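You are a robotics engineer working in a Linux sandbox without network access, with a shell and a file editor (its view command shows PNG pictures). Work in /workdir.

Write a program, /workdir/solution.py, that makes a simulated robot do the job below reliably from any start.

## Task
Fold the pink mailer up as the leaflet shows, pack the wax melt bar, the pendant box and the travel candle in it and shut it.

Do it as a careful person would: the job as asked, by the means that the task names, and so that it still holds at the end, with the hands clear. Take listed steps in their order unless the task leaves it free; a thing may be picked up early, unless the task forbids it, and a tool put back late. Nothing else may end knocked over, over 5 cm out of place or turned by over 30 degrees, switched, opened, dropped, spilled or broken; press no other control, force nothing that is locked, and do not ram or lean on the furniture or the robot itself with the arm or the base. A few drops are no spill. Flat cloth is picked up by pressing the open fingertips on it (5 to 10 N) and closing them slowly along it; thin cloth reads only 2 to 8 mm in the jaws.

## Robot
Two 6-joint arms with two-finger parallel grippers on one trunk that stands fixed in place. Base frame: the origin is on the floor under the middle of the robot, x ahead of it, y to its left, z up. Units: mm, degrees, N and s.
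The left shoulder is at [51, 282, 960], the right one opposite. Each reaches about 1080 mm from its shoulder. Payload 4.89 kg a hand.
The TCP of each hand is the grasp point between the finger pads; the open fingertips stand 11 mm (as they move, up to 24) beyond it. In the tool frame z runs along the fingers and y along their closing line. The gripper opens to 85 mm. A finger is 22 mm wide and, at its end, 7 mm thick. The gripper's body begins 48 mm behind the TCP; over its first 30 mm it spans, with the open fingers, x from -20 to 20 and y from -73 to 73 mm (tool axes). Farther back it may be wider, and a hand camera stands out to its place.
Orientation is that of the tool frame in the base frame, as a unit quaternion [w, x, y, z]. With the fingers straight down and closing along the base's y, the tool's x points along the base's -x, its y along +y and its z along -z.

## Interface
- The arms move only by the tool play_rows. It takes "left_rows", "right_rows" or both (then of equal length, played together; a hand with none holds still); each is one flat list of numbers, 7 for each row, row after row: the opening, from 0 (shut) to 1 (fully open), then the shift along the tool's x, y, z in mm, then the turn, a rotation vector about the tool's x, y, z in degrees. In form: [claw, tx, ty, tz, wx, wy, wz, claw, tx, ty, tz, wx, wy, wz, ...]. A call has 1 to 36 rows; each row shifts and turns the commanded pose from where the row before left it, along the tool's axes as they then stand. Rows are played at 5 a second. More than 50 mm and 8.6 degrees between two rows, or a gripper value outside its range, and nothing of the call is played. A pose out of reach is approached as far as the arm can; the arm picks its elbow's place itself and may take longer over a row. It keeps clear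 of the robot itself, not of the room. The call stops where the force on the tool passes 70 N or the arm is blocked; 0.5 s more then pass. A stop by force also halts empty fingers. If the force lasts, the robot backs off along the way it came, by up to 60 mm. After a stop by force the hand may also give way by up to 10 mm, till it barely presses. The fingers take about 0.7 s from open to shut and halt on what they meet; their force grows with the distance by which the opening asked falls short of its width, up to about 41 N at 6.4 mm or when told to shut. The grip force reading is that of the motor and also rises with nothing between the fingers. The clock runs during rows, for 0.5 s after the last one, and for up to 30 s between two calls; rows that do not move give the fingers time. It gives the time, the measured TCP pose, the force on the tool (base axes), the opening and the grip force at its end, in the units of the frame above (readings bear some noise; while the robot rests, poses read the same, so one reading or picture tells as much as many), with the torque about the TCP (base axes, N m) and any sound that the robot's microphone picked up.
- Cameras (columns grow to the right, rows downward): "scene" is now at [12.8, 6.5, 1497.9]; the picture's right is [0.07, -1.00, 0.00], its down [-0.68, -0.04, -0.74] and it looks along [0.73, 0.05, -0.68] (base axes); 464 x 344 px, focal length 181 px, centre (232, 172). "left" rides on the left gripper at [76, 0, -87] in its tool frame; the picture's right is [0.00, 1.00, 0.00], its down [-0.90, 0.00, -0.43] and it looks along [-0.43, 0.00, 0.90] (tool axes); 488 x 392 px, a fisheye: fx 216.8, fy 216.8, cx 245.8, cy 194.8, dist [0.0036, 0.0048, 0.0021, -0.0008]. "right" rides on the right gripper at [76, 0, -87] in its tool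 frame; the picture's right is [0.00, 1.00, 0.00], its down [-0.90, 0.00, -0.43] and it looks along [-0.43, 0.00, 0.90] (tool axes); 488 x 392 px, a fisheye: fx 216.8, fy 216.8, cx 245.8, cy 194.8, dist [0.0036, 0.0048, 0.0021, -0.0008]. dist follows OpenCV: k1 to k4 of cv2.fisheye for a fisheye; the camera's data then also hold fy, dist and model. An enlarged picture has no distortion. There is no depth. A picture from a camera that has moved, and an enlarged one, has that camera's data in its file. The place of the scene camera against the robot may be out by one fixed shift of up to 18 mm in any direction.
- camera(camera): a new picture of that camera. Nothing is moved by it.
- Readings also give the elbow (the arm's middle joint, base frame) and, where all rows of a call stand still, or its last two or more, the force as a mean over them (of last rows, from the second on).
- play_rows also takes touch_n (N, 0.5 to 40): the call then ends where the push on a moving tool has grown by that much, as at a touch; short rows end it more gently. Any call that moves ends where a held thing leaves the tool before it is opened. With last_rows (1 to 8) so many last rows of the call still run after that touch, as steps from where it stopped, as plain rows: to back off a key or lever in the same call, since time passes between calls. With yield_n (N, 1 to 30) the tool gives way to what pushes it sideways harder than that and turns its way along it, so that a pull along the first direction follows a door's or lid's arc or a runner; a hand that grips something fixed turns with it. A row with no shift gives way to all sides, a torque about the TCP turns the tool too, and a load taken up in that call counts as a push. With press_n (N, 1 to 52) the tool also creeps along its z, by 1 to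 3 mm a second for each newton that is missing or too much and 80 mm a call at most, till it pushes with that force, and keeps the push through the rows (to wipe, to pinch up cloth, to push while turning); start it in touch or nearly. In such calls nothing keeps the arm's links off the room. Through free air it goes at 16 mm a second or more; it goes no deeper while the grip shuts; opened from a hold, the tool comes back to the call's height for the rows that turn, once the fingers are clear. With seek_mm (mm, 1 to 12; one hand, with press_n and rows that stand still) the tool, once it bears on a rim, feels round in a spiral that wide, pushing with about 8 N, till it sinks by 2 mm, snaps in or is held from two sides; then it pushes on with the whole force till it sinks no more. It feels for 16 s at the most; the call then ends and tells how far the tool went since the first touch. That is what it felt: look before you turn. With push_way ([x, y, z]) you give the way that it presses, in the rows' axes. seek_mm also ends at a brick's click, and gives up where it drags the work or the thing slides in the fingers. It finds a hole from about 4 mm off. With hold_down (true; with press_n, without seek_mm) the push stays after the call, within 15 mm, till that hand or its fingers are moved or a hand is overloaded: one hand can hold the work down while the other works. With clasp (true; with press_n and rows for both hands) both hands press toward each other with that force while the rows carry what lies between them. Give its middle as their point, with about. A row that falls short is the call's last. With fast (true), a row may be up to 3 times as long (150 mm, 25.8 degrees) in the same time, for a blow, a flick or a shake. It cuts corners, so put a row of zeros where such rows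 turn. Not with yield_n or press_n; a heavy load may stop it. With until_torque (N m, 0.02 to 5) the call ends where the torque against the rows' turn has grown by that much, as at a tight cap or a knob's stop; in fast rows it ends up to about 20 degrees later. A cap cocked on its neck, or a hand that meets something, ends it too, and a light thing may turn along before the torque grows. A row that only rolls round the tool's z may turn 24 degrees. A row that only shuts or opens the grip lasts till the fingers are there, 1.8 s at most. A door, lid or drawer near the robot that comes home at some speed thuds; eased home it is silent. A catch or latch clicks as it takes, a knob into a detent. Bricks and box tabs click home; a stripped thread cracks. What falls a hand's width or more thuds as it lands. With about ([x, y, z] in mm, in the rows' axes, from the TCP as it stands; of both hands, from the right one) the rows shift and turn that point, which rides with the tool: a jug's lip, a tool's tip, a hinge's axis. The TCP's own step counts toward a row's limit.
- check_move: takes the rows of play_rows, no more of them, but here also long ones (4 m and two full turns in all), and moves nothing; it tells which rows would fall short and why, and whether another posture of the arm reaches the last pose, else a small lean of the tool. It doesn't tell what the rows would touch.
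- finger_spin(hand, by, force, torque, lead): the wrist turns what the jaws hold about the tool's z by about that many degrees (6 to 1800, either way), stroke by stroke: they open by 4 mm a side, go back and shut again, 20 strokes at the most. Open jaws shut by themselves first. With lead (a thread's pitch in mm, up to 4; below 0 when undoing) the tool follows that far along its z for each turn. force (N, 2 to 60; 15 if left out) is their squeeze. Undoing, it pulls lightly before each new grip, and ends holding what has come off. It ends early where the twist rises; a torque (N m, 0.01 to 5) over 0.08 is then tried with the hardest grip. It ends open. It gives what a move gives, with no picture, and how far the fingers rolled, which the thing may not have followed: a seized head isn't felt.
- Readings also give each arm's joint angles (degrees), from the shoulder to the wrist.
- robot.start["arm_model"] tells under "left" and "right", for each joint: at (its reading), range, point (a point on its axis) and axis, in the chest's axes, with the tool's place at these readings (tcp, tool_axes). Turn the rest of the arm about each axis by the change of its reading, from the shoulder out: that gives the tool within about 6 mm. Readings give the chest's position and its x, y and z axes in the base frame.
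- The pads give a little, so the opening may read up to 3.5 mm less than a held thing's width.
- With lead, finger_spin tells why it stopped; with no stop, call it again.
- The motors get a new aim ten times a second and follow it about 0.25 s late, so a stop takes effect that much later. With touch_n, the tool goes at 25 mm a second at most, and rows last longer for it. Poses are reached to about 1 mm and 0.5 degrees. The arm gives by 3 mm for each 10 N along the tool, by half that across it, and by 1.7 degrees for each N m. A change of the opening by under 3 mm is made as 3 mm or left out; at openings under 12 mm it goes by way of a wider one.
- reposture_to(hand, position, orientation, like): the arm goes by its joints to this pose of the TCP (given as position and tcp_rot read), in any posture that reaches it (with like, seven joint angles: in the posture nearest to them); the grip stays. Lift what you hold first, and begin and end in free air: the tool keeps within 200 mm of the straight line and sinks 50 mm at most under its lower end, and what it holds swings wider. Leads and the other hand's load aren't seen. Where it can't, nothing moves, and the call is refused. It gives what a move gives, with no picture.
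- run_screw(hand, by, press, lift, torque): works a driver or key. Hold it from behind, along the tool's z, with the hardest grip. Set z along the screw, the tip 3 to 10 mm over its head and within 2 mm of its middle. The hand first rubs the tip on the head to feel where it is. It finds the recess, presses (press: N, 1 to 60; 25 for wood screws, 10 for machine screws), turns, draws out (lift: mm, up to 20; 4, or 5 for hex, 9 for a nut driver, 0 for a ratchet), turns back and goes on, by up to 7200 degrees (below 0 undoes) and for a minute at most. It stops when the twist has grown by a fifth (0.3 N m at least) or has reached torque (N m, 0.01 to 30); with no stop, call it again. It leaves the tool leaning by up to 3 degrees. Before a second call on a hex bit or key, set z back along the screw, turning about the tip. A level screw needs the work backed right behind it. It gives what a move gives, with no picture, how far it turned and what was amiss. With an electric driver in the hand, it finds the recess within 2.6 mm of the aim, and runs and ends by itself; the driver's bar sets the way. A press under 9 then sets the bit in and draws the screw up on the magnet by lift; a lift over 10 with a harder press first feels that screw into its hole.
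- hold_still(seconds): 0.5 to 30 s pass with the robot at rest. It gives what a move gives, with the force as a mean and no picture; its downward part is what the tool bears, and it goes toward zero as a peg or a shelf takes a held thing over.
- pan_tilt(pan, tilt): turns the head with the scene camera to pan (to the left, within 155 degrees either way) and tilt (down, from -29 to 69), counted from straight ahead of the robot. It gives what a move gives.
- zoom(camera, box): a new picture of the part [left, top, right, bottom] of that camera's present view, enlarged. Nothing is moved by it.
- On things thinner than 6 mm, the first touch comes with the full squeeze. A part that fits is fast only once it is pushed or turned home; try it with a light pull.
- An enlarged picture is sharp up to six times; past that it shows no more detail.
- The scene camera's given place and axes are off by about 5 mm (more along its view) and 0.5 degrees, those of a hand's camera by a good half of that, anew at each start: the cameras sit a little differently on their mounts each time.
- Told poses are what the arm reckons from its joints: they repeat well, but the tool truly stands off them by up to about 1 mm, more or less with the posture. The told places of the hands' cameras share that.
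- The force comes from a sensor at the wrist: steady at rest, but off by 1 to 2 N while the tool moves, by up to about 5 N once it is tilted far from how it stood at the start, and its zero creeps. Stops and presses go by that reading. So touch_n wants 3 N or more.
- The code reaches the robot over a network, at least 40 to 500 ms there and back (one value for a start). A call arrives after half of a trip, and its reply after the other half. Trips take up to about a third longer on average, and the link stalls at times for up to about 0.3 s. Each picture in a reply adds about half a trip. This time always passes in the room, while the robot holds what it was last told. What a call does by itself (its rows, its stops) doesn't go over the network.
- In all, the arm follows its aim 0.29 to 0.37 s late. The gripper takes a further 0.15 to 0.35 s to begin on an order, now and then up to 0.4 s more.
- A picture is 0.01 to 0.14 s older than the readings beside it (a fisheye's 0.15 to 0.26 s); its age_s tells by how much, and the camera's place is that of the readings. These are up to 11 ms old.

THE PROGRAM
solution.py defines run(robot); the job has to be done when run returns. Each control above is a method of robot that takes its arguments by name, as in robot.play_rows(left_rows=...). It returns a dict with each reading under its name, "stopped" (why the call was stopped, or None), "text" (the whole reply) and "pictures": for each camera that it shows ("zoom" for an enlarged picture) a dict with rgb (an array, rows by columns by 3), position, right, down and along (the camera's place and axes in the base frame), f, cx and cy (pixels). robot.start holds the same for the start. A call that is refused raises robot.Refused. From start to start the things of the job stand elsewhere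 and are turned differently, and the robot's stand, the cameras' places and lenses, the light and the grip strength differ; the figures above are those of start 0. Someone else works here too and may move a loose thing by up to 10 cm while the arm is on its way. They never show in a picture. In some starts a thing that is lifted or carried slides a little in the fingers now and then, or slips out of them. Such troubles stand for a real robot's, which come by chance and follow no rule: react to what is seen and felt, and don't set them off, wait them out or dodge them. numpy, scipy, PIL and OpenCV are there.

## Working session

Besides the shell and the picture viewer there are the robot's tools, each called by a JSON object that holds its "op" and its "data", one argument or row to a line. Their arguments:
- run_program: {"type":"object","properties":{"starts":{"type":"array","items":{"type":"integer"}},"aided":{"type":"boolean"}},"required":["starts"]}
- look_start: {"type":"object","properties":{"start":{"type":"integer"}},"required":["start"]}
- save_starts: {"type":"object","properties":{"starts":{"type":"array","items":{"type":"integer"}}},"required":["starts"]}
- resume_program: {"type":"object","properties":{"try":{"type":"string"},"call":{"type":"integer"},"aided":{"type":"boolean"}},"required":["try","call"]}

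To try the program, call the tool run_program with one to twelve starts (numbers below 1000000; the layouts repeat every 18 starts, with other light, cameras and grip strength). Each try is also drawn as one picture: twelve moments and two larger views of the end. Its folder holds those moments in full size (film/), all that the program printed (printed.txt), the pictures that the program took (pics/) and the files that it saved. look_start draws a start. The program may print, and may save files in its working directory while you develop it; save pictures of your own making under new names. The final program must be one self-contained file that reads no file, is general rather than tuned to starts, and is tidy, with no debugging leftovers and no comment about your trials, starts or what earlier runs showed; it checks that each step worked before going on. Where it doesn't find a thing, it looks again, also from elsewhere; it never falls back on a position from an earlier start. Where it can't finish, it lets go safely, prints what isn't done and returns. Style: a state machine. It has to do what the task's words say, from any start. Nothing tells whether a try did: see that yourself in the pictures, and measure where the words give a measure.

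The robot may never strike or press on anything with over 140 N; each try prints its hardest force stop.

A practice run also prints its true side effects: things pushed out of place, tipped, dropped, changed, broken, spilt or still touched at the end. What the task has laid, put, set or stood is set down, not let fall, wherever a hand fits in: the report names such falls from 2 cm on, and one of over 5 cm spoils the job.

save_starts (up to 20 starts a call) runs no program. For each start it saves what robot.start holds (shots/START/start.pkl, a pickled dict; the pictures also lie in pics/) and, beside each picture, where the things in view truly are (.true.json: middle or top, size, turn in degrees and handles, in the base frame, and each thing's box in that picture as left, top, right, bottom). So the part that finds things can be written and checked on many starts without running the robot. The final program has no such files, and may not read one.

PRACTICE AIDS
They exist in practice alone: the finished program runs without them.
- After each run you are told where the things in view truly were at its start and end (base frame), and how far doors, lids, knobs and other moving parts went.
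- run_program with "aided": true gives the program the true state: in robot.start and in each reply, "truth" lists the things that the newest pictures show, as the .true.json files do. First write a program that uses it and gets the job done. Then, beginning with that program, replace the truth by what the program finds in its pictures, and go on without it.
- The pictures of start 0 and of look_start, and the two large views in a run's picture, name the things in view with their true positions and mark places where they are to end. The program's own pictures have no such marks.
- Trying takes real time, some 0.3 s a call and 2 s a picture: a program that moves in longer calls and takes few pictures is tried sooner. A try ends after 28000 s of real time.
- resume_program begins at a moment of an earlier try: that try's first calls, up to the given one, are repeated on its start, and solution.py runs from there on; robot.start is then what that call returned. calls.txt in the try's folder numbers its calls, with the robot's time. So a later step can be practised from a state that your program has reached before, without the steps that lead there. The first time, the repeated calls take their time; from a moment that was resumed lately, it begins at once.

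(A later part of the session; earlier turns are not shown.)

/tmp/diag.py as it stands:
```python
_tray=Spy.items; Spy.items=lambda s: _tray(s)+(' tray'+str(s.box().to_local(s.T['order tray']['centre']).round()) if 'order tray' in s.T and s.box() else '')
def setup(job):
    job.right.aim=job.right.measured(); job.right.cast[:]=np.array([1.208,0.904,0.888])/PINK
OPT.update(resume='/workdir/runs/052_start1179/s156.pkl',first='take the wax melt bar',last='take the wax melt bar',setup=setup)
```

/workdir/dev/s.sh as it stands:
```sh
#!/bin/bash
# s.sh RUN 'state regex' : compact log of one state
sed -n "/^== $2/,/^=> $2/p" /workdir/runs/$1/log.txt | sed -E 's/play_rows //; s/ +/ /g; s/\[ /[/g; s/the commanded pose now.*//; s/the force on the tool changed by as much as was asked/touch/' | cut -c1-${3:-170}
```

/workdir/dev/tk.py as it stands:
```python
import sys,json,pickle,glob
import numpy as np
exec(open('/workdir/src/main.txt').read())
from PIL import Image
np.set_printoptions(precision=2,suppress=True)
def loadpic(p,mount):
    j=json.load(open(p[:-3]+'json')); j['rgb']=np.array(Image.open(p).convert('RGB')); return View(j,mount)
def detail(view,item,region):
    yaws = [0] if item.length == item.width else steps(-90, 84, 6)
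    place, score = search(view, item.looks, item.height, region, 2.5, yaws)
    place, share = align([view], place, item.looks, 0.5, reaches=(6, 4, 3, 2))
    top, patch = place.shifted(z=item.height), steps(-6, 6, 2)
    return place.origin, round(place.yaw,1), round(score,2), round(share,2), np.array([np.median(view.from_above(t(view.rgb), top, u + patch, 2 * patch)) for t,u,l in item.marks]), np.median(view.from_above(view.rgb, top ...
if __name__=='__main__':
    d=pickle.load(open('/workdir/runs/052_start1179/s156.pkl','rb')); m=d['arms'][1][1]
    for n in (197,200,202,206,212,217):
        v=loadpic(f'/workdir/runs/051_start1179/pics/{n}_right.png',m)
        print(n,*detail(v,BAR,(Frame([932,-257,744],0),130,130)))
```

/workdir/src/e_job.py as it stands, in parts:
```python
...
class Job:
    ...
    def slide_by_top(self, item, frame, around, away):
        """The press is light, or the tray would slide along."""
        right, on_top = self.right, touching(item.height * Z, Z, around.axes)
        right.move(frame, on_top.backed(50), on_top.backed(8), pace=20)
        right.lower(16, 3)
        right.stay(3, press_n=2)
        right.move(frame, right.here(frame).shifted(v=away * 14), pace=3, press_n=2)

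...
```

{"op": "resume_program", "data": {
  "try": "051_start1179",
  "call": 172,
  "aided": true
}}

```text
start 1179: the program ran to its end; ended at 554 s after 45 calls; force stops 0; side effects: order mailer left side is still touched; order mailer left roll is still touched; order melts is still touched; picture: runs/054_start1179/film.png
truly, at the start (base frame, mm): pink mailer middle [754.0, 175.0, 741.0], turned -85.0 degrees; wax melt bar middle [932.0, -257.0, 752.0], turned 169.0 degrees; pink mailer inside top [758.0, 176.0, 743.0], turned -85.0 degrees; pendant box middle [953.0, -175.0, 752.0], turned 162.0 degrees; travel candle middle [974.0, -93.0, 752.0], turned 172.0 degrees; pink mailer left front ear middle [658.0, 281.0, 741.0], turned to -0.0 degrees (shut 90.0, open 0.0); pink mailer front wall middle [666.0, 168.0, 741.0], turned to 0.0 degrees (shut 90.0, open 0.0); pink mailer left outer wall middle [743.0, 302.0, 741.0], turned to -0.0 degrees (shut 90.0, open 0.0); pink mailer left wall top middle [739.0, 339.0, 741.0], turned to 0.0 degrees (shut 90.0, open 0.0); pink mailer left inner wall middle [736.0, 376.0, 741.0], turned to 0.0 degrees (shut 90.0, open 0.0); pink mailer left back ear middle [830.0, 296.0, 741.0], turned to 0.0 degrees (shut 90.0, open 0.0); pink mailer right front ear middle [677.0, 54.0, 741.0], turned to -0.0 degrees (shut 90.0, open 0.0); pink mailer back wall middle [842.0, 183.0, 741.0], turned to -0.0 degrees (shut 90.0, open 0.0); pink mailer right outer wall middle [765.0, 48.0, 741.0], turned to -0.0 degrees (shut 90.0, open 0.0); pink mailer right wall top middle [768.0, 11.0, 741.0], turned to 0.0 degrees (shut 90.0, open 0.0); pink mailer right back ear middle [850.0, 69.0, 741.0],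 turned to 0.0 degrees (shut 90.0, open 0.0)
truly, at the end (base frame, mm): pink mailer middle [695.0, 170.0, 742.0], turned -90.0 degrees; wax melt bar middle [943.0, -255.0, 786.0], turned 169.0 degrees; pendant box middle [954.0, -174.0, 752.0], turned 161.0 degrees; travel candle middle [975.0, -92.0, 752.0], turned 172.0 degrees; pink mailer left wall top middle [695.0, 260.0, 810.0], turned to 88.1 degrees (shut 90.0, open 0.0); pink mailer left outer wall middle [695.0, 264.0, 776.0], turned to 89.7 degrees (shut 90.0, open 0.0); pink mailer left inner wall middle [695.0, 257.0, 776.0], turned to 91.3 degrees (shut 90.0, open 0.0); pink mailer left lid wing middle [760.0, 277.0, 860.0], turned to 0.0 degrees (shut 90.0, open 0.0); order tray middle [954.0, -175.0, 745.0], turned 166.0 degrees; pink mailer front wall middle [641.0, 170.0, 775.0], turned to 90.1 degrees (shut 90.0, open 0.0); pink mailer back wall middle [749.0, 170.0, 776.0], turned to 89.4 degrees (shut 90.0, open 0.0); pink mailer lid middle [761.0, 170.0, 861.0], turned to -11.8 degrees (shut 90.0, open 0.0); pink mailer tuck flap middle [778.0, 170.0, 941.0], turned to -0.2 degrees (shut 90.0, open 0.0); pink mailer right wall top middle [695.0, 80.0, 810.0], turned to 89.2 degrees (shut 90.0, open 0.0); pink mailer right inner wall middle [695.0, 84.0, 776.0], turned to 90.2 degrees (shut 90.0, open 0.0); pink mailer right front ear middle [665.0, 80.0, 774.0], turned to 89.5 degrees (shut 90.0, open 0.0)
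truly, parts that move: pink mailer left front ear turns from 90 (shut) to 0 (open) degrees: -0 at the start, -0 to 89.5 on the way, 89.5 at the end; pink mailer front wall turns from 90 (shut) to 0 (open) degrees: 0 at the start, 0 to 90.1 on the way, 90.1 at the end; pink mailer left outer wall turns from 90 (shut) to 0 (open) degrees: -0 at the start, -0 to 89.7 on the way, 89.7 at the end; pink mailer left wall top turns from 90 (shut) to 0 (open) degrees: 0 at the start, 0 to 88.1 on the way, 88.1 at the end; pink mailer left inner wall turns from 90 (shut) to 0 (open) degrees: 0 at the start, 0 to 91.3 on the way, 91.3 at the end; pink mailer left back ear turns from 90 (shut) to 0 (open) degrees: 0 at the start, 0 to 89.5 on the way, 89.5 at the end; pink mailer right front ear turns from 90 (shut) to 0 (open) degrees: -0 at the start, -0 to 89.5 on the way, 89.5 at the end; pink mailer back wall turns from 90 (shut) to 0 (open) degrees: -0 at the start, -0 to 89.4 on the way, 89.4 at the end
Did not manage to take the wax melt bar (try 1).
Did not manage to take the wax melt bar (try 2).
The mailer is folded, packed and shut.
```

```bash
cd /workdir; dev/s.sh 054_start1179 'take the wax' 400 | grep 'press_n=2\|=>' | sed -E 's/candle\[[^]]*\][-0-9]+t[0-9]+//' | cut -c1-165 | head -12
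```

```text
 170 508s r 3r tips[251.6 -400.9 19.7] F[0.5 0.3 3.9] gap 0.0 grip 22 press_n=2 | melt[252. -401. 12.]-13t0 box[258. -345. 12.]-18t0  tray[258. -345. 5.]
 171 510s r 5r tips[249.3 -414. 19.6] F[0.5 0.9 0.7] gap 0.0 grip 25 press_n=2 | melt[250. -414. 12.]-12t0 box[258. -345. 12.]-18t0  tray[258. -345. 5.]
=> take the wax melt bar: False 511s real 52 melt[250. -414. 12.]-12t0 box[258. -345. 12.]-18t0  tray[258. -345. 5.] box [695. 170.] 0 z742 t0 err [-0.6 -1.8 0. ] 0.
 186 532s r 3r tips[250. -413.3 19.8] F[-0.1 0.4 2.4] gap 0.0 grip 22 press_n=2 | melt[251. -414. 12.]-12t0 box[259. -344. 12.]-19t0  tray[259. -345. 5.]
 187 534s r 5r tips[247.2 -425.5 19.7] F[0.3 2.6 2.5] gap 0.0 grip 22 press_n=2 | melt[248. -426. 12.]-11t0 box[259. -344. 12.]-19t0  tray[259. -345. 5.]
=> take the wax melt bar: False 536s real 100 melt[248. -426. 12.]-11t0 box[259. -344. 12.]-19t0  tray[259. -345. 5.] box [695. 170.] 0 z742 t0 err [-0.6 -1.8 0. ] 0
=> take the wax melt bar: True 554s real 134 melt[248. -425. 46.]-11t0 box[259. -344. 12.]-19t0  tray[259. -345. 5.] box [695. 170.] 0 z742 t0 err [-0.6 -1.8 0. ] 0.
```

```bash
cd /workdir; sed -i 's/right.here(frame).shifted(v=away \* 14), pace=3, press_n=2/right.here(frame).shifted(v=away * 20), pace=3, press_n=2/' src/e_job.py; sed -i 's/View(j,mount)/View(j,mount,np.ones(3))/' dev/tk.py; dev/build.sh; tail -3 solution.py
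```

```text
1416 solution.py
        print("Not done: " + "; ".join(names[index:]) + ".")
    else:
        print("The mailer is folded, packed and shut.")
```

{"op": "run_program", "data": {
  "starts": [2007,2026,2045,2064,2083,2102,2121,2140,2159,2178]
}}

```text
start 2007: the program ran to its end; ended at 759 s after 316 calls; force stops 0; side effects: none; picture: runs/055_start2007/film.png
truly, at the start (base frame, mm): pink mailer middle [754.0, 175.0, 741.0], turned -85.0 degrees; wax melt bar middle [932.0, -257.0, 752.0], turned 169.0 degrees; pink mailer inside top [758.0, 176.0, 743.0], turned -85.0 degrees; pendant box middle [953.0, -175.0, 752.0], turned 162.0 degrees; travel candle middle [974.0, -93.0, 752.0], turned 172.0 degrees; pink mailer left front ear middle [658.0, 281.0, 741.0], turned to -0.0 degrees (shut 90.0, open 0.0); pink mailer front wall middle [666.0, 168.0, 741.0], turned to 0.0 degrees (shut 90.0, open 0.0); pink mailer left outer wall middle [743.0, 302.0, 741.0], turned to -0.0 degrees (shut 90.0, open 0.0); pink mailer left wall top middle [739.0, 339.0, 741.0], turned to 0.0 degrees (shut 90.0, open 0.0); pink mailer left inner wall middle [736.0, 376.0, 741.0], turned to 0.0 degrees (shut 90.0, open 0.0); pink mailer left back ear middle [830.0, 296.0, 741.0], turned to 0.0 degrees (shut 90.0, open 0.0); pink mailer right front ear middle [677.0, 54.0, 741.0], turned to -0.0 degrees (shut 90.0, open 0.0); pink mailer back wall middle [842.0, 183.0, 741.0], turned to -0.0 degrees (shut 90.0, open 0.0); pink mailer right inner wall middle [771.0, -26.0, 741.0], turned to 0.0 degrees (shut 90.0, open 0.0); pink mailer right outer wall middle [765.0, 48.0, 741.0], turned to -0.0 degrees (shut 90.0, open 0.0); pink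 mailer right wall top middle [768.0, 11.0, 741.0], turned to 0.0 degrees (shut 90.0, open 0.0)
truly, at the end (base frame, mm): pink mailer middle [697.0, 170.0, 741.0], turned -90.0 degrees; pink mailer right wall top middle [697.0, 80.0, 810.0], turned to 87.8 degrees (shut 90.0, open 0.0); pink mailer right outer wall middle [697.0, 77.0, 776.0], turned to 89.6 degrees (shut 90.0, open 0.0); pink mailer right lid wing middle [698.0, 89.0, 782.0], turned to 92.3 degrees (shut 90.0, open 0.0); pink mailer left wall top middle [697.0, 260.0, 810.0], turned to 87.8 degrees (shut 90.0, open 0.0); pink mailer left outer wall middle [697.0, 264.0, 776.0], turned to 89.6 degrees (shut 90.0, open 0.0); pink mailer left inner wall middle [697.0, 257.0, 776.0], turned to 91.6 degrees (shut 90.0, open 0.0); pink mailer lid middle [697.0, 170.0, 807.0], turned to 91.4 degrees (shut 90.0, open 0.0); pink mailer front wall middle [642.0, 170.0, 775.0], turned to 89.3 degrees (shut 90.0, open 0.0); order tray middle [953.0, -175.0, 745.0], turned 166.0 degrees
truly, parts that move: pink mailer left front ear turns from 90 (shut) to 0 (open) degrees: -0 at the start, -0 to 155.6 on the way, 89.5 at the end; pink mailer front wall turns from 90 (shut) to 0 (open) degrees: 0 at the start, -3 to 89.9 on the way, 89.3 at the end; pink mailer left outer wall turns from 90 (shut) to 0 (open) degrees: -0 at the start, -0 to 90.4 on the way, 89.6 at the end; pink mailer left wall top turns from 90 (shut) to 0 (open) degrees: 0 at the start, 0 to 99.4 on the way, 87.8 at the end; pink mailer left inner wall turns from 90 (shut) to 0 (open) degrees: 0 at the start, 0 to 109.4 on the way, 91.6 at the end; pink mailer left back ear turns from 90 (shut) to 0 (open) degrees: 0 at the start, -71.9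 to 156.4 on the way, 89.5 at the end; pink mailer right front ear turns from 90 (shut) to 0 (open) degrees: -0 at the start, -0 to 154 on the way, 89.5 at the end; pink mailer back wall turns from 90 (shut) to 0 (open) degrees: -0 at the start, -0.3 to 159.2 on the way, 91 at the end
The mailer is folded, packed and shut.

start 2026: the program ran to its end; ended at 894 s after 332 calls; force stops 0; side effects: none; picture: runs/055_start2026/film.png
truly, at the start (base frame, mm): pink mailer middle [768.0, 226.0, 741.0], turned -123.0 degrees; wax melt bar middle [986.0, -119.0, 752.0], turned -78.0 degrees; pink mailer inside top [771.0, 224.0, 743.0], turned -123.0 degrees; pendant box middle [902.0, -133.0, 752.0], turned -85.0 degrees; travel candle middle [819.0, -146.0, 752.0], turned -75.0 degrees; pink mailer right front ear middle [633.0, 179.0, 741.0], turned to -0.0 degrees (shut 90.0, open 0.0); pink mailer front wall middle [694.0, 274.0, 741.0], turned to 0.0 degrees (shut 90.0, open 0.0); pink mailer left front ear middle [758.0, 369.0, 741.0], turned to -0.0 degrees (shut 90.0, open 0.0); pink mailer right outer wall middle [698.0, 120.0, 741.0], turned to -0.0 degrees (shut 90.0, open 0.0); pink mailer right wall top middle [678.0, 89.0, 741.0], turned to 0.0 degrees (shut 90.0, open 0.0); pink mailer right inner wall middle [658.0, 58.0, 741.0], turned to 0.0 degrees (shut 90.0, open 0.0); pink mailer left outer wall middle [838.0, 333.0, 741.0], turned to -0.0 degrees (shut 90.0, open 0.0); order tray middle [902.0, -133.0, 745.0], turned -81.0 degrees; pink mailer right back ear middle [778.0, 84.0, 741.0], turned to 0.0 degrees (shut 90.0, open 0.0); pink mailer back wall middle [842.0, 178.0, 741.0], turned to -0.0 degrees (shut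 90.0, open 0.0); pink mailer left wall top middle [858.0, 364.0, 741.0], turned to 0.0 degrees (shut 90.0, open 0.0)
truly, at the end (base frame, mm): pink mailer middle [699.0, 169.0, 741.0], turned -90.0 degrees; pink mailer right wall top middle [699.0, 79.0, 810.0], turned to 87.5 degrees (shut 90.0, open 0.0); pink mailer right outer wall middle [699.0, 76.0, 776.0], turned to 89.6 degrees (shut 90.0, open 0.0); pink mailer right lid wing middle [701.0, 89.0, 782.0], turned to 93.0 degrees (shut 90.0, open 0.0); pink mailer left wall top middle [699.0, 260.0, 810.0], turned to 87.8 degrees (shut 90.0, open 0.0); pink mailer left outer wall middle [699.0, 263.0, 776.0], turned to 89.6 degrees (shut 90.0, open 0.0); pink mailer left inner wall middle [699.0, 256.0, 776.0], turned to 91.6 degrees (shut 90.0, open 0.0); pink mailer lid middle [699.0, 169.0, 807.0], turned to 91.4 degrees (shut 90.0, open 0.0); pink mailer front wall middle [644.0, 169.0, 775.0], turned to 89.3 degrees (shut 90.0, open 0.0); order tray middle [903.0, -133.0, 745.0], turned -81.0 degrees
truly, parts that move: pink mailer right front ear turns from 90 (shut) to 0 (open) degrees: -0 at the start, -0 to 153 on the way, 89.7 at the end; pink mailer front wall turns from 90 (shut) to 0 (open) degrees: 0 at the start, -3 to 90 on the way, 89.3 at the end; pink mailer left front ear turns from 90 (shut) to 0 (open) degrees: -0 at the start, -0 to 155.1 on the way, 89.5 at the end; pink mailer right outer wall turns from 90 (shut) to 0 (open) degrees: -0 at the start, -0 to 90.4 on the way, 89.6 at the end; pink mailer right wall top turns from 90 (shut) to 0 (open) degrees: 0 at the start, 0 to 98.6 on the way, 87.5 at the end; pink mailer right inner wall turns from 90 (shut) to 0 (open) degrees: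 0 at the start, 0 to 110.7 on the way, 91.9 at the end; pink mailer left outer wall turns from 90 (shut) to 0 (open) degrees: -0 at the start, -0 to 90.4 on the way, 89.6 at the end; pink mailer right back ear turns from 90 (shut) to 0 (open) degrees: 0 at the start, -70.9 to 158.1 on the way, 89.9 at the end
Did not manage to take the travel candle (try 1).
The mailer is folded, packed and shut.

start 2045: the program ran to its end; ended at 853 s after 302 calls; force stops 0; side effects: none; picture: runs/055_start2045/film.png
truly, at the start (base frame, mm): pink mailer middle [747.0, 59.0, 741.0], turned -85.0 degrees; wax melt bar middle [742.0, -408.0, 752.0], turned -170.0 degrees; pink mailer inside top [751.0, 60.0, 743.0], turned -85.0 degrees; pendant box middle [732.0, -324.0, 752.0], turned -177.0 degrees; travel candle middle [723.0, -240.0, 752.0], turned -167.0 degrees; order tray middle [732.0, -324.0, 745.0], turned -173.0 degrees; pink mailer front wall middle [660.0, 51.0, 741.0], turned to 0.0 degrees (shut 90.0, open 0.0); pink mailer left front ear middle [650.0, 165.0, 741.0], turned to -0.0 degrees (shut 90.0, open 0.0); pink mailer right front ear middle [672.0, -62.0, 741.0], turned to -0.0 degrees (shut 90.0, open 0.0); pink mailer left outer wall middle [735.0, 186.0, 741.0], turned to -0.0 degrees (shut 90.0, open 0.0); pink mailer left wall top middle [732.0, 224.0, 741.0], turned to 0.0 degrees (shut 90.0, open 0.0); pink mailer left inner wall middle [728.0, 260.0, 741.0], turned to 0.0 degrees (shut 90.0, open 0.0); pink mailer right outer wall middle [759.0, -68.0, 741.0], turned to -0.0 degrees (shut 90.0, open 0.0); pink mailer right wall top middle [763.0, -105.0, 741.0], turned to 0.0 degrees (shut 90.0, open 0.0); pink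 mailer back wall middle [835.0, 68.0, 741.0], turned to -0.0 degrees (shut 90.0, open 0.0); pink mailer left back ear middle [823.0, 181.0, 741.0], turned to 0.0 degrees (shut 90.0, open 0.0)
truly, at the end (base frame, mm): pink mailer middle [695.0, 170.0, 741.0], turned -90.0 degrees; pink mailer right wall top middle [695.0, 80.0, 810.0], turned to 87.5 degrees (shut 90.0, open 0.0); pink mailer right outer wall middle [695.0, 76.0, 776.0], turned to 89.6 degrees (shut 90.0, open 0.0); pink mailer right lid wing middle [697.0, 90.0, 782.0], turned to 93.8 degrees (shut 90.0, open 0.0); pink mailer left wall top middle [696.0, 260.0, 810.0], turned to 89.6 degrees (shut 90.0, open 0.0); pink mailer left outer wall middle [696.0, 263.0, 776.0], turned to 89.6 degrees (shut 90.0, open 0.0); pink mailer left inner wall middle [696.0, 256.0, 776.0], turned to 89.8 degrees (shut 90.0, open 0.0); pink mailer lid middle [696.0, 170.0, 807.0], turned to 91.4 degrees (shut 90.0, open 0.0); pink mailer front wall middle [641.0, 170.0, 775.0], turned to 89.3 degrees (shut 90.0, open 0.0); order tray middle [733.0, -324.0, 745.0], turned -173.0 degrees
truly, parts that move: pink mailer front wall turns from 90 (shut) to 0 (open) degrees: 0 at the start, -3 to 90.1 on the way, 89.3 at the end; pink mailer left front ear turns from 90 (shut) to 0 (open) degrees: -0 at the start, -0 to 156.1 on the way, 89.5 at the end; pink mailer right front ear turns from 90 (shut) to 0 (open) degrees: -0 at the start, -0 to 154.1 on the way, 89.8 at the end; pink mailer left outer wall turns from 90 (shut) to 0 (open) degrees: -0 at the start, -0 to 90.4 on the way, 89.6 at the end; pink mailer left wall top turns from 90 (shut) to 0 (open) degrees: 0 at the start, 0 to 99.3 on the way, 89.6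 at the end; pink mailer left inner wall turns from 90 (shut) to 0 (open) degrees: 0 at the start, 0 to 109.1 on the way, 89.8 at the end; pink mailer right outer wall turns from 90 (shut) to 0 (open) degrees: -0 at the start, -0 to 90.4 on the way, 89.6 at the end; pink mailer right wall top turns from 90 (shut) to 0 (open) degrees: 0 at the start, 0 to 97.8 on the way, 87.5 at the end
The mailer is folded, packed and shut.

start 2064: the program ran to its end; ended at 844 s after 313 calls; force stops 0; side effects: none; picture: runs/055_start2064/film.png
truly, at the start (base frame, mm): pink mailer middle [772.0, 235.0, 741.0], turned -101.0 degrees; wax melt bar middle [784.0, -279.0, 752.0], turned -159.0 degrees; pink mailer inside top [776.0, 234.0, 743.0], turned -101.0 degrees; pendant box middle [759.0, -198.0, 752.0], turned -166.0 degrees; travel candle middle [733.0, -117.0, 752.0], turned -156.0 degrees; order tray middle [759.0, -198.0, 745.0], turned -162.0 degrees; pink mailer left front ear middle [709.0, 364.0, 741.0], turned to -0.0 degrees (shut 90.0, open 0.0); pink mailer front wall middle [686.0, 252.0, 741.0], turned to 0.0 degrees (shut 90.0, open 0.0); pink mailer left outer wall middle [797.0, 360.0, 741.0], turned to -0.0 degrees (shut 90.0, open 0.0); pink mailer left wall top middle [804.0, 397.0, 741.0], turned to 0.0 degrees (shut 90.0, open 0.0); pink mailer right front ear middle [665.0, 140.0, 741.0], turned to -0.0 degrees (shut 90.0, open 0.0); pink mailer left inner wall middle [811.0, 433.0, 741.0], turned to 0.0 degrees (shut 90.0, open 0.0); pink mailer left back ear middle [879.0, 330.0, 741.0], turned to 0.0 degrees (shut 90.0, open 0.0); pink mailer back wall middle [859.0, 218.0, 741.0], turned to -0.0 degrees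 (shut 90.0, open 0.0); pink mailer right outer wall middle [747.0, 110.0, 741.0], turned to -0.0 degrees (shut 90.0, open 0.0); pink mailer right inner wall middle [733.0, 37.0, 741.0], turned to 0.0 degrees (shut 90.0, open 0.0)
truly, at the end (base frame, mm): pink mailer middle [695.0, 172.0, 741.0], turned -90.0 degrees; pink mailer right wall top middle [695.0, 82.0, 810.0], turned to 87.9 degrees (shut 90.0, open 0.0); pink mailer right outer wall middle [695.0, 78.0, 776.0], turned to 89.6 degrees (shut 90.0, open 0.0); pink mailer left wall top middle [695.0, 262.0, 810.0], turned to 89.0 degrees (shut 90.0, open 0.0); pink mailer right lid wing middle [697.0, 91.0, 782.0], turned to 92.3 degrees (shut 90.0, open 0.0); pink mailer left outer wall middle [695.0, 265.0, 776.0], turned to 89.6 degrees (shut 90.0, open 0.0); pink mailer left inner wall middle [695.0, 258.0, 776.0], turned to 90.4 degrees (shut 90.0, open 0.0); pink mailer lid middle [695.0, 172.0, 807.0], turned to 91.4 degrees (shut 90.0, open 0.0); order tray middle [759.0, -198.0, 745.0], turned -162.0 degrees; pink mailer front wall middle [640.0, 172.0, 775.0], turned to 89.3 degrees (shut 90.0, open 0.0)
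truly, parts that move: pink mailer left front ear turns from 90 (shut) to 0 (open) degrees: -0 at the start, -0 to 151.6 on the way, 89.5 at the end; pink mailer front wall turns from 90 (shut) to 0 (open) degrees: 0 at the start, -3.1 to 90.2 on the way, 89.3 at the end; pink mailer left outer wall turns from 90 (shut) to 0 (open) degrees: -0 at the start, -0 to 90.4 on the way, 89.6 at the end; pink mailer left wall top turns from 90 (shut) to 0 (open) degrees: 0 at the start, 0 to 99.3 on the way, 89 at the end; pink mailer right front ear turns from 90 (shut) to 0 (open) degrees: -0 at the start, -0 to 157 on the way, 90 at the end; pink mailer left inner wall turns from 90 (shut) to 0 (open) degrees: 0 at the start, 0 to 108.9 on the way, 90.4 at the end; pink mailer left back ear turns from 90 (shut) to 0 (open) degrees: 0 at the start, -71.1 to 160 on the way, 89.5 at the end; pink mailer back wall turns from 90 (shut) to 0 (open) degrees: -0 at the start, -0.4 to 159 on the way, 91 at the end
Did not manage to shut the lid (try 1).
The mailer is folded, packed and shut.

start 2083: the program ran to its end; ended at 780 s after 301 calls; force stops 0; side effects: none; picture: runs/055_start2083/film.png
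truly, at the start (base frame, mm): pink mailer middle [732.0, 306.0, 741.0], turned -76.0 degrees; wax melt bar middle [725.0, -94.0, 752.0], turned 15.0 degrees; pink mailer inside top [735.0, 307.0, 743.0], turned -76.0 degrees; pendant box middle [742.0, -177.0, 752.0], turned 8.0 degrees; travel candle middle [760.0, -260.0, 752.0], turned 18.0 degrees; order tray middle [742.0, -177.0, 745.0], turned 12.0 degrees; pink mailer front wall middle [647.0, 285.0, 741.0], turned to 0.0 degrees (shut 90.0, open 0.0); pink mailer right front ear middle [676.0, 175.0, 741.0], turned to -0.0 degrees (shut 90.0, open 0.0); pink mailer left front ear middle [620.0, 395.0, 741.0], turned to -0.0 degrees (shut 90.0, open 0.0); pink mailer right outer wall middle [763.0, 183.0, 741.0], turned to -0.0 degrees (shut 90.0, open 0.0); pink mailer left outer wall middle [700.0, 430.0, 741.0], turned to -0.0 degrees (shut 90.0, open 0.0); pink mailer right wall top middle [772.0, 147.0, 741.0], turned to 0.0 degrees (shut 90.0, open 0.0); pink mailer left wall top middle [691.0, 466.0, 741.0], turned to 0.0 degrees (shut 90.0, open 0.0); yellow rainbow t-shirt middle [994.0, -349.0, 773.0], its own corners (two of the hem, then the upper outer ends) [[928.0, -352.0, 741.0], [984.0, -354.0, 741.0], [1022.0, -448.0, 741.0], [936.0, -271.0, 746.0]], the middle of its top edge [1077.0, -355.0, 742.0], 20% lying open; pink mailer right inner wall middle [781.0, 111.0, 741.0], turned to 0.0 degrees (shut 90.0, open 0.0); pink mailer back wall middle [817.0, 328.0, 741.0], turned to -0.0 degrees (shut 90.0, open 0.0)
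truly, at the end (base frame, mm): pink mailer right wall top middle [696.0, 80.0, 810.0], turned to 87.5 degrees (shut 90.0, open 0.0); pink mailer right outer wall middle [696.0, 77.0, 776.0], turned to 89.6 degrees (shut 90.0, open 0.0); pink mailer right lid wing middle [698.0, 89.0, 782.0], turned to 91.9 degrees (shut 90.0, open 0.0); pink mailer left wall top middle [695.0, 260.0, 810.0], turned to 89.0 degrees (shut 90.0, open 0.0); pink mailer left outer wall middle [695.0, 264.0, 776.0], turned to 89.6 degrees (shut 90.0, open 0.0); pink mailer left inner wall middle [695.0, 256.0, 776.0], turned to 90.4 degrees (shut 90.0, open 0.0); pink mailer lid middle [696.0, 170.0, 807.0], turned to 91.4 degrees (shut 90.0, open 0.0); order tray middle [743.0, -177.0, 745.0], turned 12.0 degrees; pink mailer front wall middle [641.0, 170.0, 775.0], turned to 89.3 degrees (shut 90.0, open 0.0)
truly, parts that move: pink mailer front wall turns from 90 (shut) to 0 (open) degrees: 0 at the start, -3 to 90.2 on the way, 89.3 at the end; pink mailer right front ear turns from 90 (shut) to 0 (open) degrees: -0 at the start, -0 to 154.4 on the way, 89.5 at the end; pink mailer left front ear turns from 90 (shut) to 0 (open) degrees: -0 at the start, -0 to 155.1 on the way, 89.5 at the end; pink mailer right outer wall turns from 90 (shut) to 0 (open) degrees: -0 at the start, -0 to 90.4 on the way, 89.6 at the end; pink mailer left outer wall turns from 90 (shut) to 0 (open) degrees: -0 at the start, -0 to 90.4 on the way, 89.6 at the end; pink mailer right wall top turns from 90 (shut) to 0 (open) degrees: 0 at the start, 0 to 98.5 on the way, 87.5 at the end; pink mailer left wall top turns from 90 (shut) to 0 (open) degrees: 0 at the start, 0 to 99.4 on the way, 89 at the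 end; pink mailer right inner wall turns from 90 (shut) to 0 (open) degrees: 0 at the start, 0 to 110 on the way, 91.8 at the end
The mailer is folded, packed and shut.

start 2102: the program ran to its end; ended at 812 s after 314 calls; force stops 0; side effects: none; picture: runs/055_start2102/film.png
truly, at the start (base frame, mm): pink mailer middle [738.0, 163.0, 741.0], turned -73.0 degrees; wax melt bar middle [963.0, -104.0, 752.0], turned -11.0 degrees; pink mailer inside top [742.0, 164.0, 743.0], turned -73.0 degrees; pendant box middle [943.0, -186.0, 752.0], turned -18.0 degrees; travel candle middle [923.0, -269.0, 752.0], turned -8.0 degrees; pink mailer left front ear middle [622.0, 247.0, 741.0], turned to -0.0 degrees (shut 90.0, open 0.0); pink mailer left outer wall middle [701.0, 285.0, 741.0], turned to -0.0 degrees (shut 90.0, open 0.0); pink mailer front wall middle [654.0, 137.0, 741.0], turned to 0.0 degrees (shut 90.0, open 0.0); pink mailer left wall top middle [690.0, 320.0, 741.0], turned to 0.0 degrees (shut 90.0, open 0.0); pink mailer left inner wall middle [680.0, 356.0, 741.0], turned to 0.0 degrees (shut 90.0, open 0.0); pink mailer left back ear middle [788.0, 297.0, 741.0], turned to 0.0 degrees (shut 90.0, open 0.0); pink mailer back wall middle [822.0, 188.0, 741.0], turned to -0.0 degrees (shut 90.0, open 0.0); pink mailer right front ear middle [688.0, 29.0, 741.0], turned to -0.0 degrees (shut 90.0, open 0.0); pink mailer right outer wall middle [775.0, 40.0, 741.0], turned to -0.0 degrees (shut 90.0, open 0.0); pink mailer left lid wing middle [874.0, 315.0, 741.0], turned to 0.0 degrees (shut 90.0, open 0.0); pink mailer right back ear middle [854.0, 78.0, 741.0], turned to 0.0 degrees (shut 90.0, open 0.0)
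truly, at the end (base frame, mm): pink mailer middle [697.0, 171.0, 741.0], turned -90.0 degrees; pink mailer right wall top middle [697.0, 81.0, 810.0], turned to 88.6 degrees (shut 90.0, open 0.0); pink mailer right outer wall middle [697.0, 78.0, 776.0], turned to 89.6 degrees (shut 90.0, open 0.0); pink mailer right lid wing middle [699.0, 90.0, 782.0], turned to 91.6 degrees (shut 90.0, open 0.0); pink mailer left wall top middle [697.0, 261.0, 810.0], turned to 88.3 degrees (shut 90.0, open 0.0); pink mailer left outer wall middle [697.0, 265.0, 776.0], turned to 89.6 degrees (shut 90.0, open 0.0); pink mailer left inner wall middle [697.0, 258.0, 776.0], turned to 91.0 degrees (shut 90.0, open 0.0); pink mailer lid middle [697.0, 171.0, 807.0], turned to 91.4 degrees (shut 90.0, open 0.0); pink mailer front wall middle [642.0, 171.0, 775.0], turned to 89.3 degrees (shut 90.0, open 0.0); order tray middle [943.0, -186.0, 745.0], turned -14.0 degrees
truly, parts that move: pink mailer left front ear turns from 90 (shut) to 0 (open) degrees: -0 at the start, -0 to 155.1 on the way, 89.5 at the end; pink mailer left outer wall turns from 90 (shut) to 0 (open) degrees: -0 at the start, -0 to 90.4 on the way, 89.6 at the end; pink mailer front wall turns from 90 (shut) to 0 (open) degrees: 0 at the start, -3 to 90 on the way, 89.3 at the end; pink mailer left wall top turns from 90 (shut) to 0 (open) degrees: 0 at the start, 0 to 99.4 on the way, 88.3 at the end; pink mailer left inner wall turns from 90 (shut) to 0 (open) degrees: 0 at the start, 0 to 108.5 on the way, 91 at the end; pink mailer left back ear turns from 90 (shut) to 0 (open) degrees: 0 at the start, -70.7 to 156.8 on the way, 89.5 at the end; pink mailer back wall turns from 90 (shut) to 0 (open) degrees: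 -0 at the start, -0.4 to 158.8 on the way, 91 at the end; pink mailer right front ear turns from 90 (shut) to 0 (open) degrees: -0 at the start, -0 to 155.2 on the way, 89.5 at the end
The mailer is folded, packed and shut.

start 2121: the program ran to its end; ended at 565 s after 196 calls; force stops 0; side effects: none; picture: runs/055_start2121/film.png
truly, at the start (base frame, mm): pink mailer middle [773.0, 167.0, 741.0], turned -83.0 degrees; wax melt bar middle [973.0, -240.0, 752.0], turned -87.0 degrees; pink mailer inside top [777.0, 168.0, 743.0], turned -83.0 degrees; pendant box middle [888.0, -240.0, 752.0], turned -94.0 degrees; travel candle middle [803.0, -239.0, 752.0], turned -84.0 degrees; pink mailer left front ear middle [674.0, 271.0, 741.0], turned to -0.0 degrees (shut 90.0, open 0.0); pink mailer front wall middle [686.0, 157.0, 741.0], turned to 0.0 degrees (shut 90.0, open 0.0); pink mailer left outer wall middle [758.0, 294.0, 741.0], turned to -0.0 degrees (shut 90.0, open 0.0); pink mailer left wall top middle [754.0, 331.0, 741.0], turned to 0.0 degrees (shut 90.0, open 0.0); pink mailer left inner wall middle [750.0, 368.0, 741.0], turned to 0.0 degrees (shut 90.0, open 0.0); pink mailer right front ear middle [700.0, 44.0, 741.0], turned to -0.0 degrees (shut 90.0, open 0.0); pink mailer left back ear middle [846.0, 291.0, 741.0], turned to 0.0 degrees (shut 90.0, open 0.0); pink mailer back wall middle [861.0, 178.0, 741.0], turned to -0.0 degrees (shut 90.0, open 0.0); pink mailer right outer wall middle [788.0, 41.0, 741.0], turned to -0.0 degrees (shut 90.0, open 0.0); pink mailer right wall top middle [792.0, 4.0, 741.0], turned to 0.0 degrees (shut 90.0, open 0.0); pink mailer right back ear middle [872.0, 64.0,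 741.0], turned to 0.0 degrees (shut 90.0, open 0.0)
truly, at the end (base frame, mm): pink mailer middle [646.0, 185.0, 741.0], turned -98.0 degrees; wax melt bar middle [973.0, -240.0, 752.0], turned -87.0 degrees; pink mailer inside top [650.0, 184.0, 743.0], turned -98.0 degrees; pendant box middle [888.0, -240.0, 752.0], turned -94.0 degrees; travel candle middle [803.0, -239.0, 752.0], turned -84.0 degrees; pink mailer left front ear middle [605.0, 281.0, 782.0], turned to 91.5 degrees (shut 90.0, open 0.0); pink mailer right lid wing middle [702.0, 68.0, 860.0], turned to 0.0 degrees (shut 90.0, open 0.0); pink mailer right inner wall middle [629.0, 70.0, 812.0], turned to 58.3 degrees (shut 90.0, open 0.0); pink mailer front wall middle [572.0, 195.0, 769.0], turned to 53.6 degrees (shut 90.0, open 0.0); pink mailer tuck flap middle [740.0, 171.0, 939.0], turned to 0.0 degrees (shut 90.0, open 0.0); pink mailer lid middle [717.0, 174.0, 860.0], turned to -12.7 degrees (shut 90.0, open 0.0); pink mailer right front ear middle [579.0, 101.0, 782.0], turned to 84.2 degrees (shut 90.0, open 0.0); pink mailer left back ear middle [690.0, 268.0, 775.0], turned to 93.5 degrees (shut 90.0, open 0.0); pink mailer left lid wing middle [732.0, 280.0, 860.0], turned to 0.0 degrees (shut 90.0, open 0.0); pink mailer right wall top middle [625.0, 42.0, 790.0], turned to 46.9 degrees (shut 90.0, open 0.0); pink mailer left outer wall middle [664.0, 311.0, 742.0], turned to 0.2 degrees (shut 90.0, open 0.0)
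truly, parts that move: pink mailer left front ear turns from 90 (shut) to 0 (open) degrees: -0 at the start, -0 to 155.1 on the way, 91.5 at the end; pink mailer front wall turns from 90 (shut) to 0 (open) degrees: 0 at the start, -3 to 92.5 on the way, 53.6 at the end; pink mailer left outer wall turns from 90 (shut) to 0 (open) degrees: -0 at the start, -0 to 0.4 on the way, 0.2 at the end; pink mailer left wall top turns from 90 (shut) to 0 (open) degrees: 0 at the start, 0 to 0.4 on the way, 0.3 at the end; pink mailer left inner wall turns from 90 (shut) to 0 (open) degrees: 0 at the start, 0 to 0.3 on the way, 0.3 at the end; pink mailer right front ear turns from 90 (shut) to 0 (open) degrees: -0 at the start, -0 to 153.7 on the way, 84.2 at the end; pink mailer left back ear turns from 90 (shut) to 0 (open) degrees: 0 at the start, -72.4 to 157.9 on the way, 93.5 at the end; pink mailer back wall turns from 90 (shut) to 0 (open) degrees: -0 at the start, -0.3 to 159.4 on the way, 86.7 at the end
Did not manage to lock the right side wall (try 1).
Did not manage to lock the right side wall (try 2).
Did not manage to lock the right side wall (try 3).
Did not manage to lock the right side wall (try 4).
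Did not manage to lock the right side wall (try 5).
Did not manage to lock the right side wall (try 6).
Not done: lock the right side wall; pass the front wall to the right hand; roll the left side wall over; lock the left side wall; set the box on the table; take the wax melt bar; lay the wax melt bar in; push the wax melt bar aside; take the pendant box; lay the pendant box in; push the pendant box aside; take the travel candle; lay the travel candle in; fold the right wing; pass the rim to the right hand; fold the left wing; fold the tuck flap; shut the lid; clear the hands.

start 2140: the program ran to its end; ended at 844 s after 296 calls; force stops 0; side effects: none; picture: runs/055_start2140/film.png
truly, at the start (base frame, mm): pink mailer middle [768.0, 235.0, 741.0], turned -106.0 degrees; wax melt bar middle [779.0, -254.0, 752.0], turned -171.0 degrees; pink mailer inside top [772.0, 234.0, 743.0], turned -106.0 degrees; pendant box middle [769.0, -169.0, 752.0], turned -178.0 degrees; travel candle middle [760.0, -85.0, 752.0], turned -168.0 degrees; order tray middle [769.0, -169.0, 745.0], turned -174.0 degrees; pink mailer front wall middle [684.0, 260.0, 741.0], turned to 0.0 degrees (shut 90.0, open 0.0); pink mailer left front ear middle [717.0, 369.0, 741.0], turned to -0.0 degrees (shut 90.0, open 0.0); pink mailer right front ear middle [653.0, 150.0, 741.0], turned to -0.0 degrees (shut 90.0, open 0.0); pink mailer left outer wall middle [804.0, 358.0, 741.0], turned to -0.0 degrees (shut 90.0, open 0.0); pink mailer left wall top middle [814.0, 394.0, 741.0], turned to 0.0 degrees (shut 90.0, open 0.0); pink mailer left inner wall middle [824.0, 429.0, 741.0], turned to 0.0 degrees (shut 90.0, open 0.0); pink mailer right outer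 wall middle [732.0, 113.0, 741.0], turned to -0.0 degrees (shut 90.0, open 0.0); pink mailer right inner wall middle [711.0, 42.0, 741.0], turned to 0.0 degrees (shut 90.0, open 0.0)
truly, at the end (base frame, mm): pink mailer right wall top middle [698.0, 78.0, 809.0], turned to 90.8 degrees (shut 90.0, open 0.0); pink mailer right outer wall middle [698.0, 75.0, 776.0], turned to 89.6 degrees (shut 90.0, open 0.0); pink mailer right lid wing middle [700.0, 87.0, 782.0], turned to 91.5 degrees (shut 90.0, open 0.0); pink mailer left wall top middle [699.0, 259.0, 810.0], turned to 88.3 degrees (shut 90.0, open 0.0); pink mailer left outer wall middle [699.0, 262.0, 776.0], turned to 89.6 degrees (shut 90.0, open 0.0); pink mailer left inner wall middle [699.0, 255.0, 776.0], turned to 91.1 degrees (shut 90.0, open 0.0); pink mailer lid middle [699.0, 169.0, 807.0], turned to 91.4 degrees (shut 90.0, open 0.0); order tray middle [769.0, -169.0, 745.0], turned -174.0 degrees; pink mailer front wall middle [644.0, 169.0, 775.0], turned to 89.3 degrees (shut 90.0, open 0.0)
truly, parts that move: pink mailer front wall turns from 90 (shut) to 0 (open) degrees: 0 at the start, -3 to 89.9 on the way, 89.3 at the end; pink mailer left front ear turns from 90 (shut) to 0 (open) degrees: -0 at the start, -0 to 152.3 on the way, 89.5 at the end; pink mailer right front ear turns from 90 (shut) to 0 (open) degrees: -0 at the start, -0 to 156.8 on the way, 89.5 at the end; pink mailer left outer wall turns from 90 (shut) to 0 (open) degrees: -0 at the start, -1.9 to 90.4 on the way, 89.6 at the end; pink mailer left wall top turns from 90 (shut) to 0 (open) degrees: 0 at the start, 0 to 99.4 on the way, 88.3 at the end; pink mailer left inner wall turns from 90 (shut) to 0 (open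) degrees: 0 at the start, 0 to 109.4 on the way, 91.1 at the end; pink mailer right outer wall turns from 90 (shut) to 0 (open) degrees: -0 at the start, -0 to 90.5 on the way, 89.6 at the end; pink mailer right inner wall turns from 90 (shut) to 0 (open) degrees: 0 at the start, 0 to 109.5 on the way, 88.6 at the end
The mailer is folded, packed and shut.

start 2159: the program ran to its end; ended at 825 s after 309 calls; force stops 0; side effects: none; picture: runs/055_start2159/film.png
truly, at the start (base frame, mm): pink mailer middle [733.0, 248.0, 741.0], turned -87.0 degrees; wax melt bar middle [733.0, -96.0, 752.0], turned 78.0 degrees; pink mailer inside top [737.0, 248.0, 743.0], turned -87.0 degrees; pendant box middle [815.0, -119.0, 752.0], turned 71.0 degrees; travel candle middle [897.0, -141.0, 752.0], turned 81.0 degrees; order tray middle [815.0, -119.0, 745.0], turned 75.0 degrees; pink mailer right inner wall middle [745.0, 47.0, 741.0], turned to 0.0 degrees (shut 90.0, open 0.0); pink mailer front wall middle [645.0, 243.0, 741.0], turned to 0.0 degrees (shut 90.0, open 0.0); pink mailer left front ear middle [640.0, 356.0, 741.0], turned to -0.0 degrees (shut 90.0, open 0.0); pink mailer right wall top middle [743.0, 83.0, 741.0], turned to 0.0 degrees (shut 90.0, open 0.0); pink mailer right front ear middle [653.0, 129.0, 741.0], turned to -0.0 degrees (shut 90.0, open 0.0); pink mailer right outer wall middle [741.0, 121.0, 741.0], turned to -0.0 degrees (shut 90.0, open 0.0); pink mailer left outer wall middle [726.0, 375.0, 741.0], turned to -0.0 degrees (shut 90.0, open 0.0); pink mailer left wall top middle [723.0, 412.0, 741.0], turned to 0.0 degrees (shut 90.0, open 0.0); pink mailer right back ear middle [826.0, 139.0, 741.0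], turned to 0.0 degrees (shut 90.0, open 0.0); pink mailer left inner wall middle [721.0, 449.0, 741.0], turned to 0.0 degrees (shut 90.0, open 0.0)
truly, at the end (base frame, mm): pink mailer middle [696.0, 168.0, 741.0], turned -91.0 degrees; pink mailer right wall top middle [694.0, 78.0, 810.0], turned to 86.7 degrees (shut 90.0, open 0.0); pink mailer right outer wall middle [694.0, 75.0, 776.0], turned to 89.6 degrees (shut 90.0, open 0.0); pink mailer right lid wing middle [696.0, 88.0, 782.0], turned to 93.7 degrees (shut 90.0, open 0.0); pink mailer left wall top middle [697.0, 259.0, 810.0], turned to 87.3 degrees (shut 90.0, open 0.0); pink mailer left outer wall middle [697.0, 262.0, 776.0], turned to 89.6 degrees (shut 90.0, open 0.0); pink mailer left inner wall middle [697.0, 255.0, 776.0], turned to 92.1 degrees (shut 90.0, open 0.0); pink mailer lid middle [696.0, 168.0, 807.0], turned to 91.4 degrees (shut 90.0, open 0.0); order tray middle [816.0, -118.0, 745.0], turned 75.0 degrees; pink mailer tuck flap middle [644.0, 169.0, 775.0], turned to 88.2 degrees (shut 90.0, open 0.0); pink mailer front wall middle [641.0, 169.0, 775.0], turned to 89.3 degrees (shut 90.0, open 0.0)
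truly, parts that move: pink mailer right inner wall turns from 90 (shut) to 0 (open) degrees: 0 at the start, 0 to 110.3 on the way, 92.7 at the end; pink mailer front wall turns from 90 (shut) to 0 (open) degrees: 0 at the start, -2.9 to 90 on the way, 89.3 at the end; pink mailer left front ear turns from 90 (shut) to 0 (open) degrees: -0 at the start, -0 to 155 on the way, 89.5 at the end; pink mailer right wall top turns from 90 (shut) to 0 (open) degrees: 0 at the start, 0 to 98.9 on the way, 86.7 at the end; pink mailer right front ear turns from 90 (shut) to 0 (open) degrees: -0 at the start, -0 to 152.8 on the way, 89.7 at the end; pink mailer right outer wall turns from 90 (shut) to 0 (open) degrees: -0 at the start, -0 to 90.4 on the way, 89.6 at the end; pink mailer left outer wall turns from 90 (shut) to 0 (open) degrees: -0 at the start, -0 to 90.4 on the way, 89.6 at the end; pink mailer left wall top turns from 90 (shut) to 0 (open) degrees: 0 at the start, 0 to 99.4 on the way, 87.3 at the end
Did not manage to take the travel candle (try 1).
The mailer is folded, packed and shut.

start 2178: the program ran to its end; ended at 856 s after 319 calls; force stops 0; side effects: none; picture: runs/055_start2178/film.png
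truly, at the start (base frame, mm): pink mailer middle [772.0, 156.0, 741.0], turned -88.0 degrees; wax melt bar middle [1012.0, -197.0, 752.0], turned -73.0 degrees; pink mailer inside top [776.0, 156.0, 743.0], turned -88.0 degrees; pendant box middle [929.0, -217.0, 752.0], turned -80.0 degrees; travel candle middle [847.0, -237.0, 752.0], turned -70.0 degrees; pink mailer front wall middle [685.0, 152.0, 741.0], turned to 0.0 degrees (shut 90.0, open 0.0); pink mailer left front ear middle [681.0, 266.0, 741.0], turned to -0.0 degrees (shut 90.0, open 0.0); pink mailer right front ear middle [691.0, 39.0, 741.0], turned to -0.0 degrees (shut 90.0, open 0.0); pink mailer left outer wall middle [767.0, 284.0, 741.0], turned to -0.0 degrees (shut 90.0, open 0.0); pink mailer left wall top middle [765.0, 321.0, 741.0], turned to 0.0 degrees (shut 90.0, open 0.0); pink mailer right outer wall middle [778.0, 29.0, 741.0], turned to -0.0 degrees (shut 90.0, open 0.0); pink mailer left inner wall middle [764.0, 358.0, 741.0], turned to 0.0 degrees (shut 90.0, open 0.0); pink mailer back wall middle [860.0, 160.0, 741.0], turned to -0.0 degrees (shut 90.0, open 0.0); pink mailer left back ear middle [854.0, 274.0, 741.0], turned to 0.0 degrees (shut 90.0, open 0.0); pink mailer right wall top middle [779.0, -9.0, 741.0], turned to 0.0 degrees (shut 90.0, open 0.0); pink mailer right back ear middle [864.0, 46.0, 741.0], turned to 0.0 degrees (shut 90.0, open 0.0)
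truly, at the end (base frame, mm): pink mailer middle [699.0, 169.0, 741.0], turned -91.0 degrees; pink mailer right wall top middle [698.0, 79.0, 810.0], turned to 87.8 degrees (shut 90.0, open 0.0); pink mailer right outer wall middle [698.0, 76.0, 776.0], turned to 89.6 degrees (shut 90.0, open 0.0); pink mailer right lid wing middle [700.0, 88.0, 782.0], turned to 92.7 degrees (shut 90.0, open 0.0); pink mailer left wall top middle [701.0, 259.0, 810.0], turned to 87.1 degrees (shut 90.0, open 0.0); pink mailer left outer wall middle [701.0, 263.0, 776.0], turned to 89.6 degrees (shut 90.0, open 0.0); pink mailer left inner wall middle [701.0, 255.0, 776.0], turned to 92.3 degrees (shut 90.0, open 0.0); pink mailer lid middle [700.0, 169.0, 807.0], turned to 91.4 degrees (shut 90.0, open 0.0); pink mailer front wall middle [645.0, 170.0, 775.0], turned to 89.3 degrees (shut 90.0, open 0.0); order tray middle [930.0, -217.0, 745.0], turned -76.0 degrees
truly, parts that move: pink mailer front wall turns from 90 (shut) to 0 (open) degrees: 0 at the start, -3.2 to 90 on the way, 89.3 at the end; pink mailer left front ear turns from 90 (shut) to 0 (open) degrees: -0 at the start, -0 to 152.3 on the way, 89.5 at the end; pink mailer right front ear turns from 90 (shut) to 0 (open) degrees: -0 at the start, -0 to 157.1 on the way, 89.5 at the end; pink mailer left outer wall turns from 90 (shut) to 0 (open) degrees: -0 at the start, -1.8 to 90.4 on the way, 89.6 at the end; pink mailer left wall top turns from 90 (shut) to 0 (open) degrees: 0 at the start, 0 to 99.3 on the way, 87.1 at the end; pink mailer right outer wall turns from 90 (shut) to 0 (open) degrees: -0 at the start, -0 to 90.5 on the way, 89.6 at the end; pink mailer left inner wall turns from 90 (shut)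 to 0 (open) degrees: 0 at the start, 0 to 109.7 on the way, 92.3 at the end; pink mailer back wall turns from 90 (shut) to 0 (open) degrees: -0 at the start, -0.4 to 158.6 on the way, 91 at the end
The mailer is folded, packed and shut.
```

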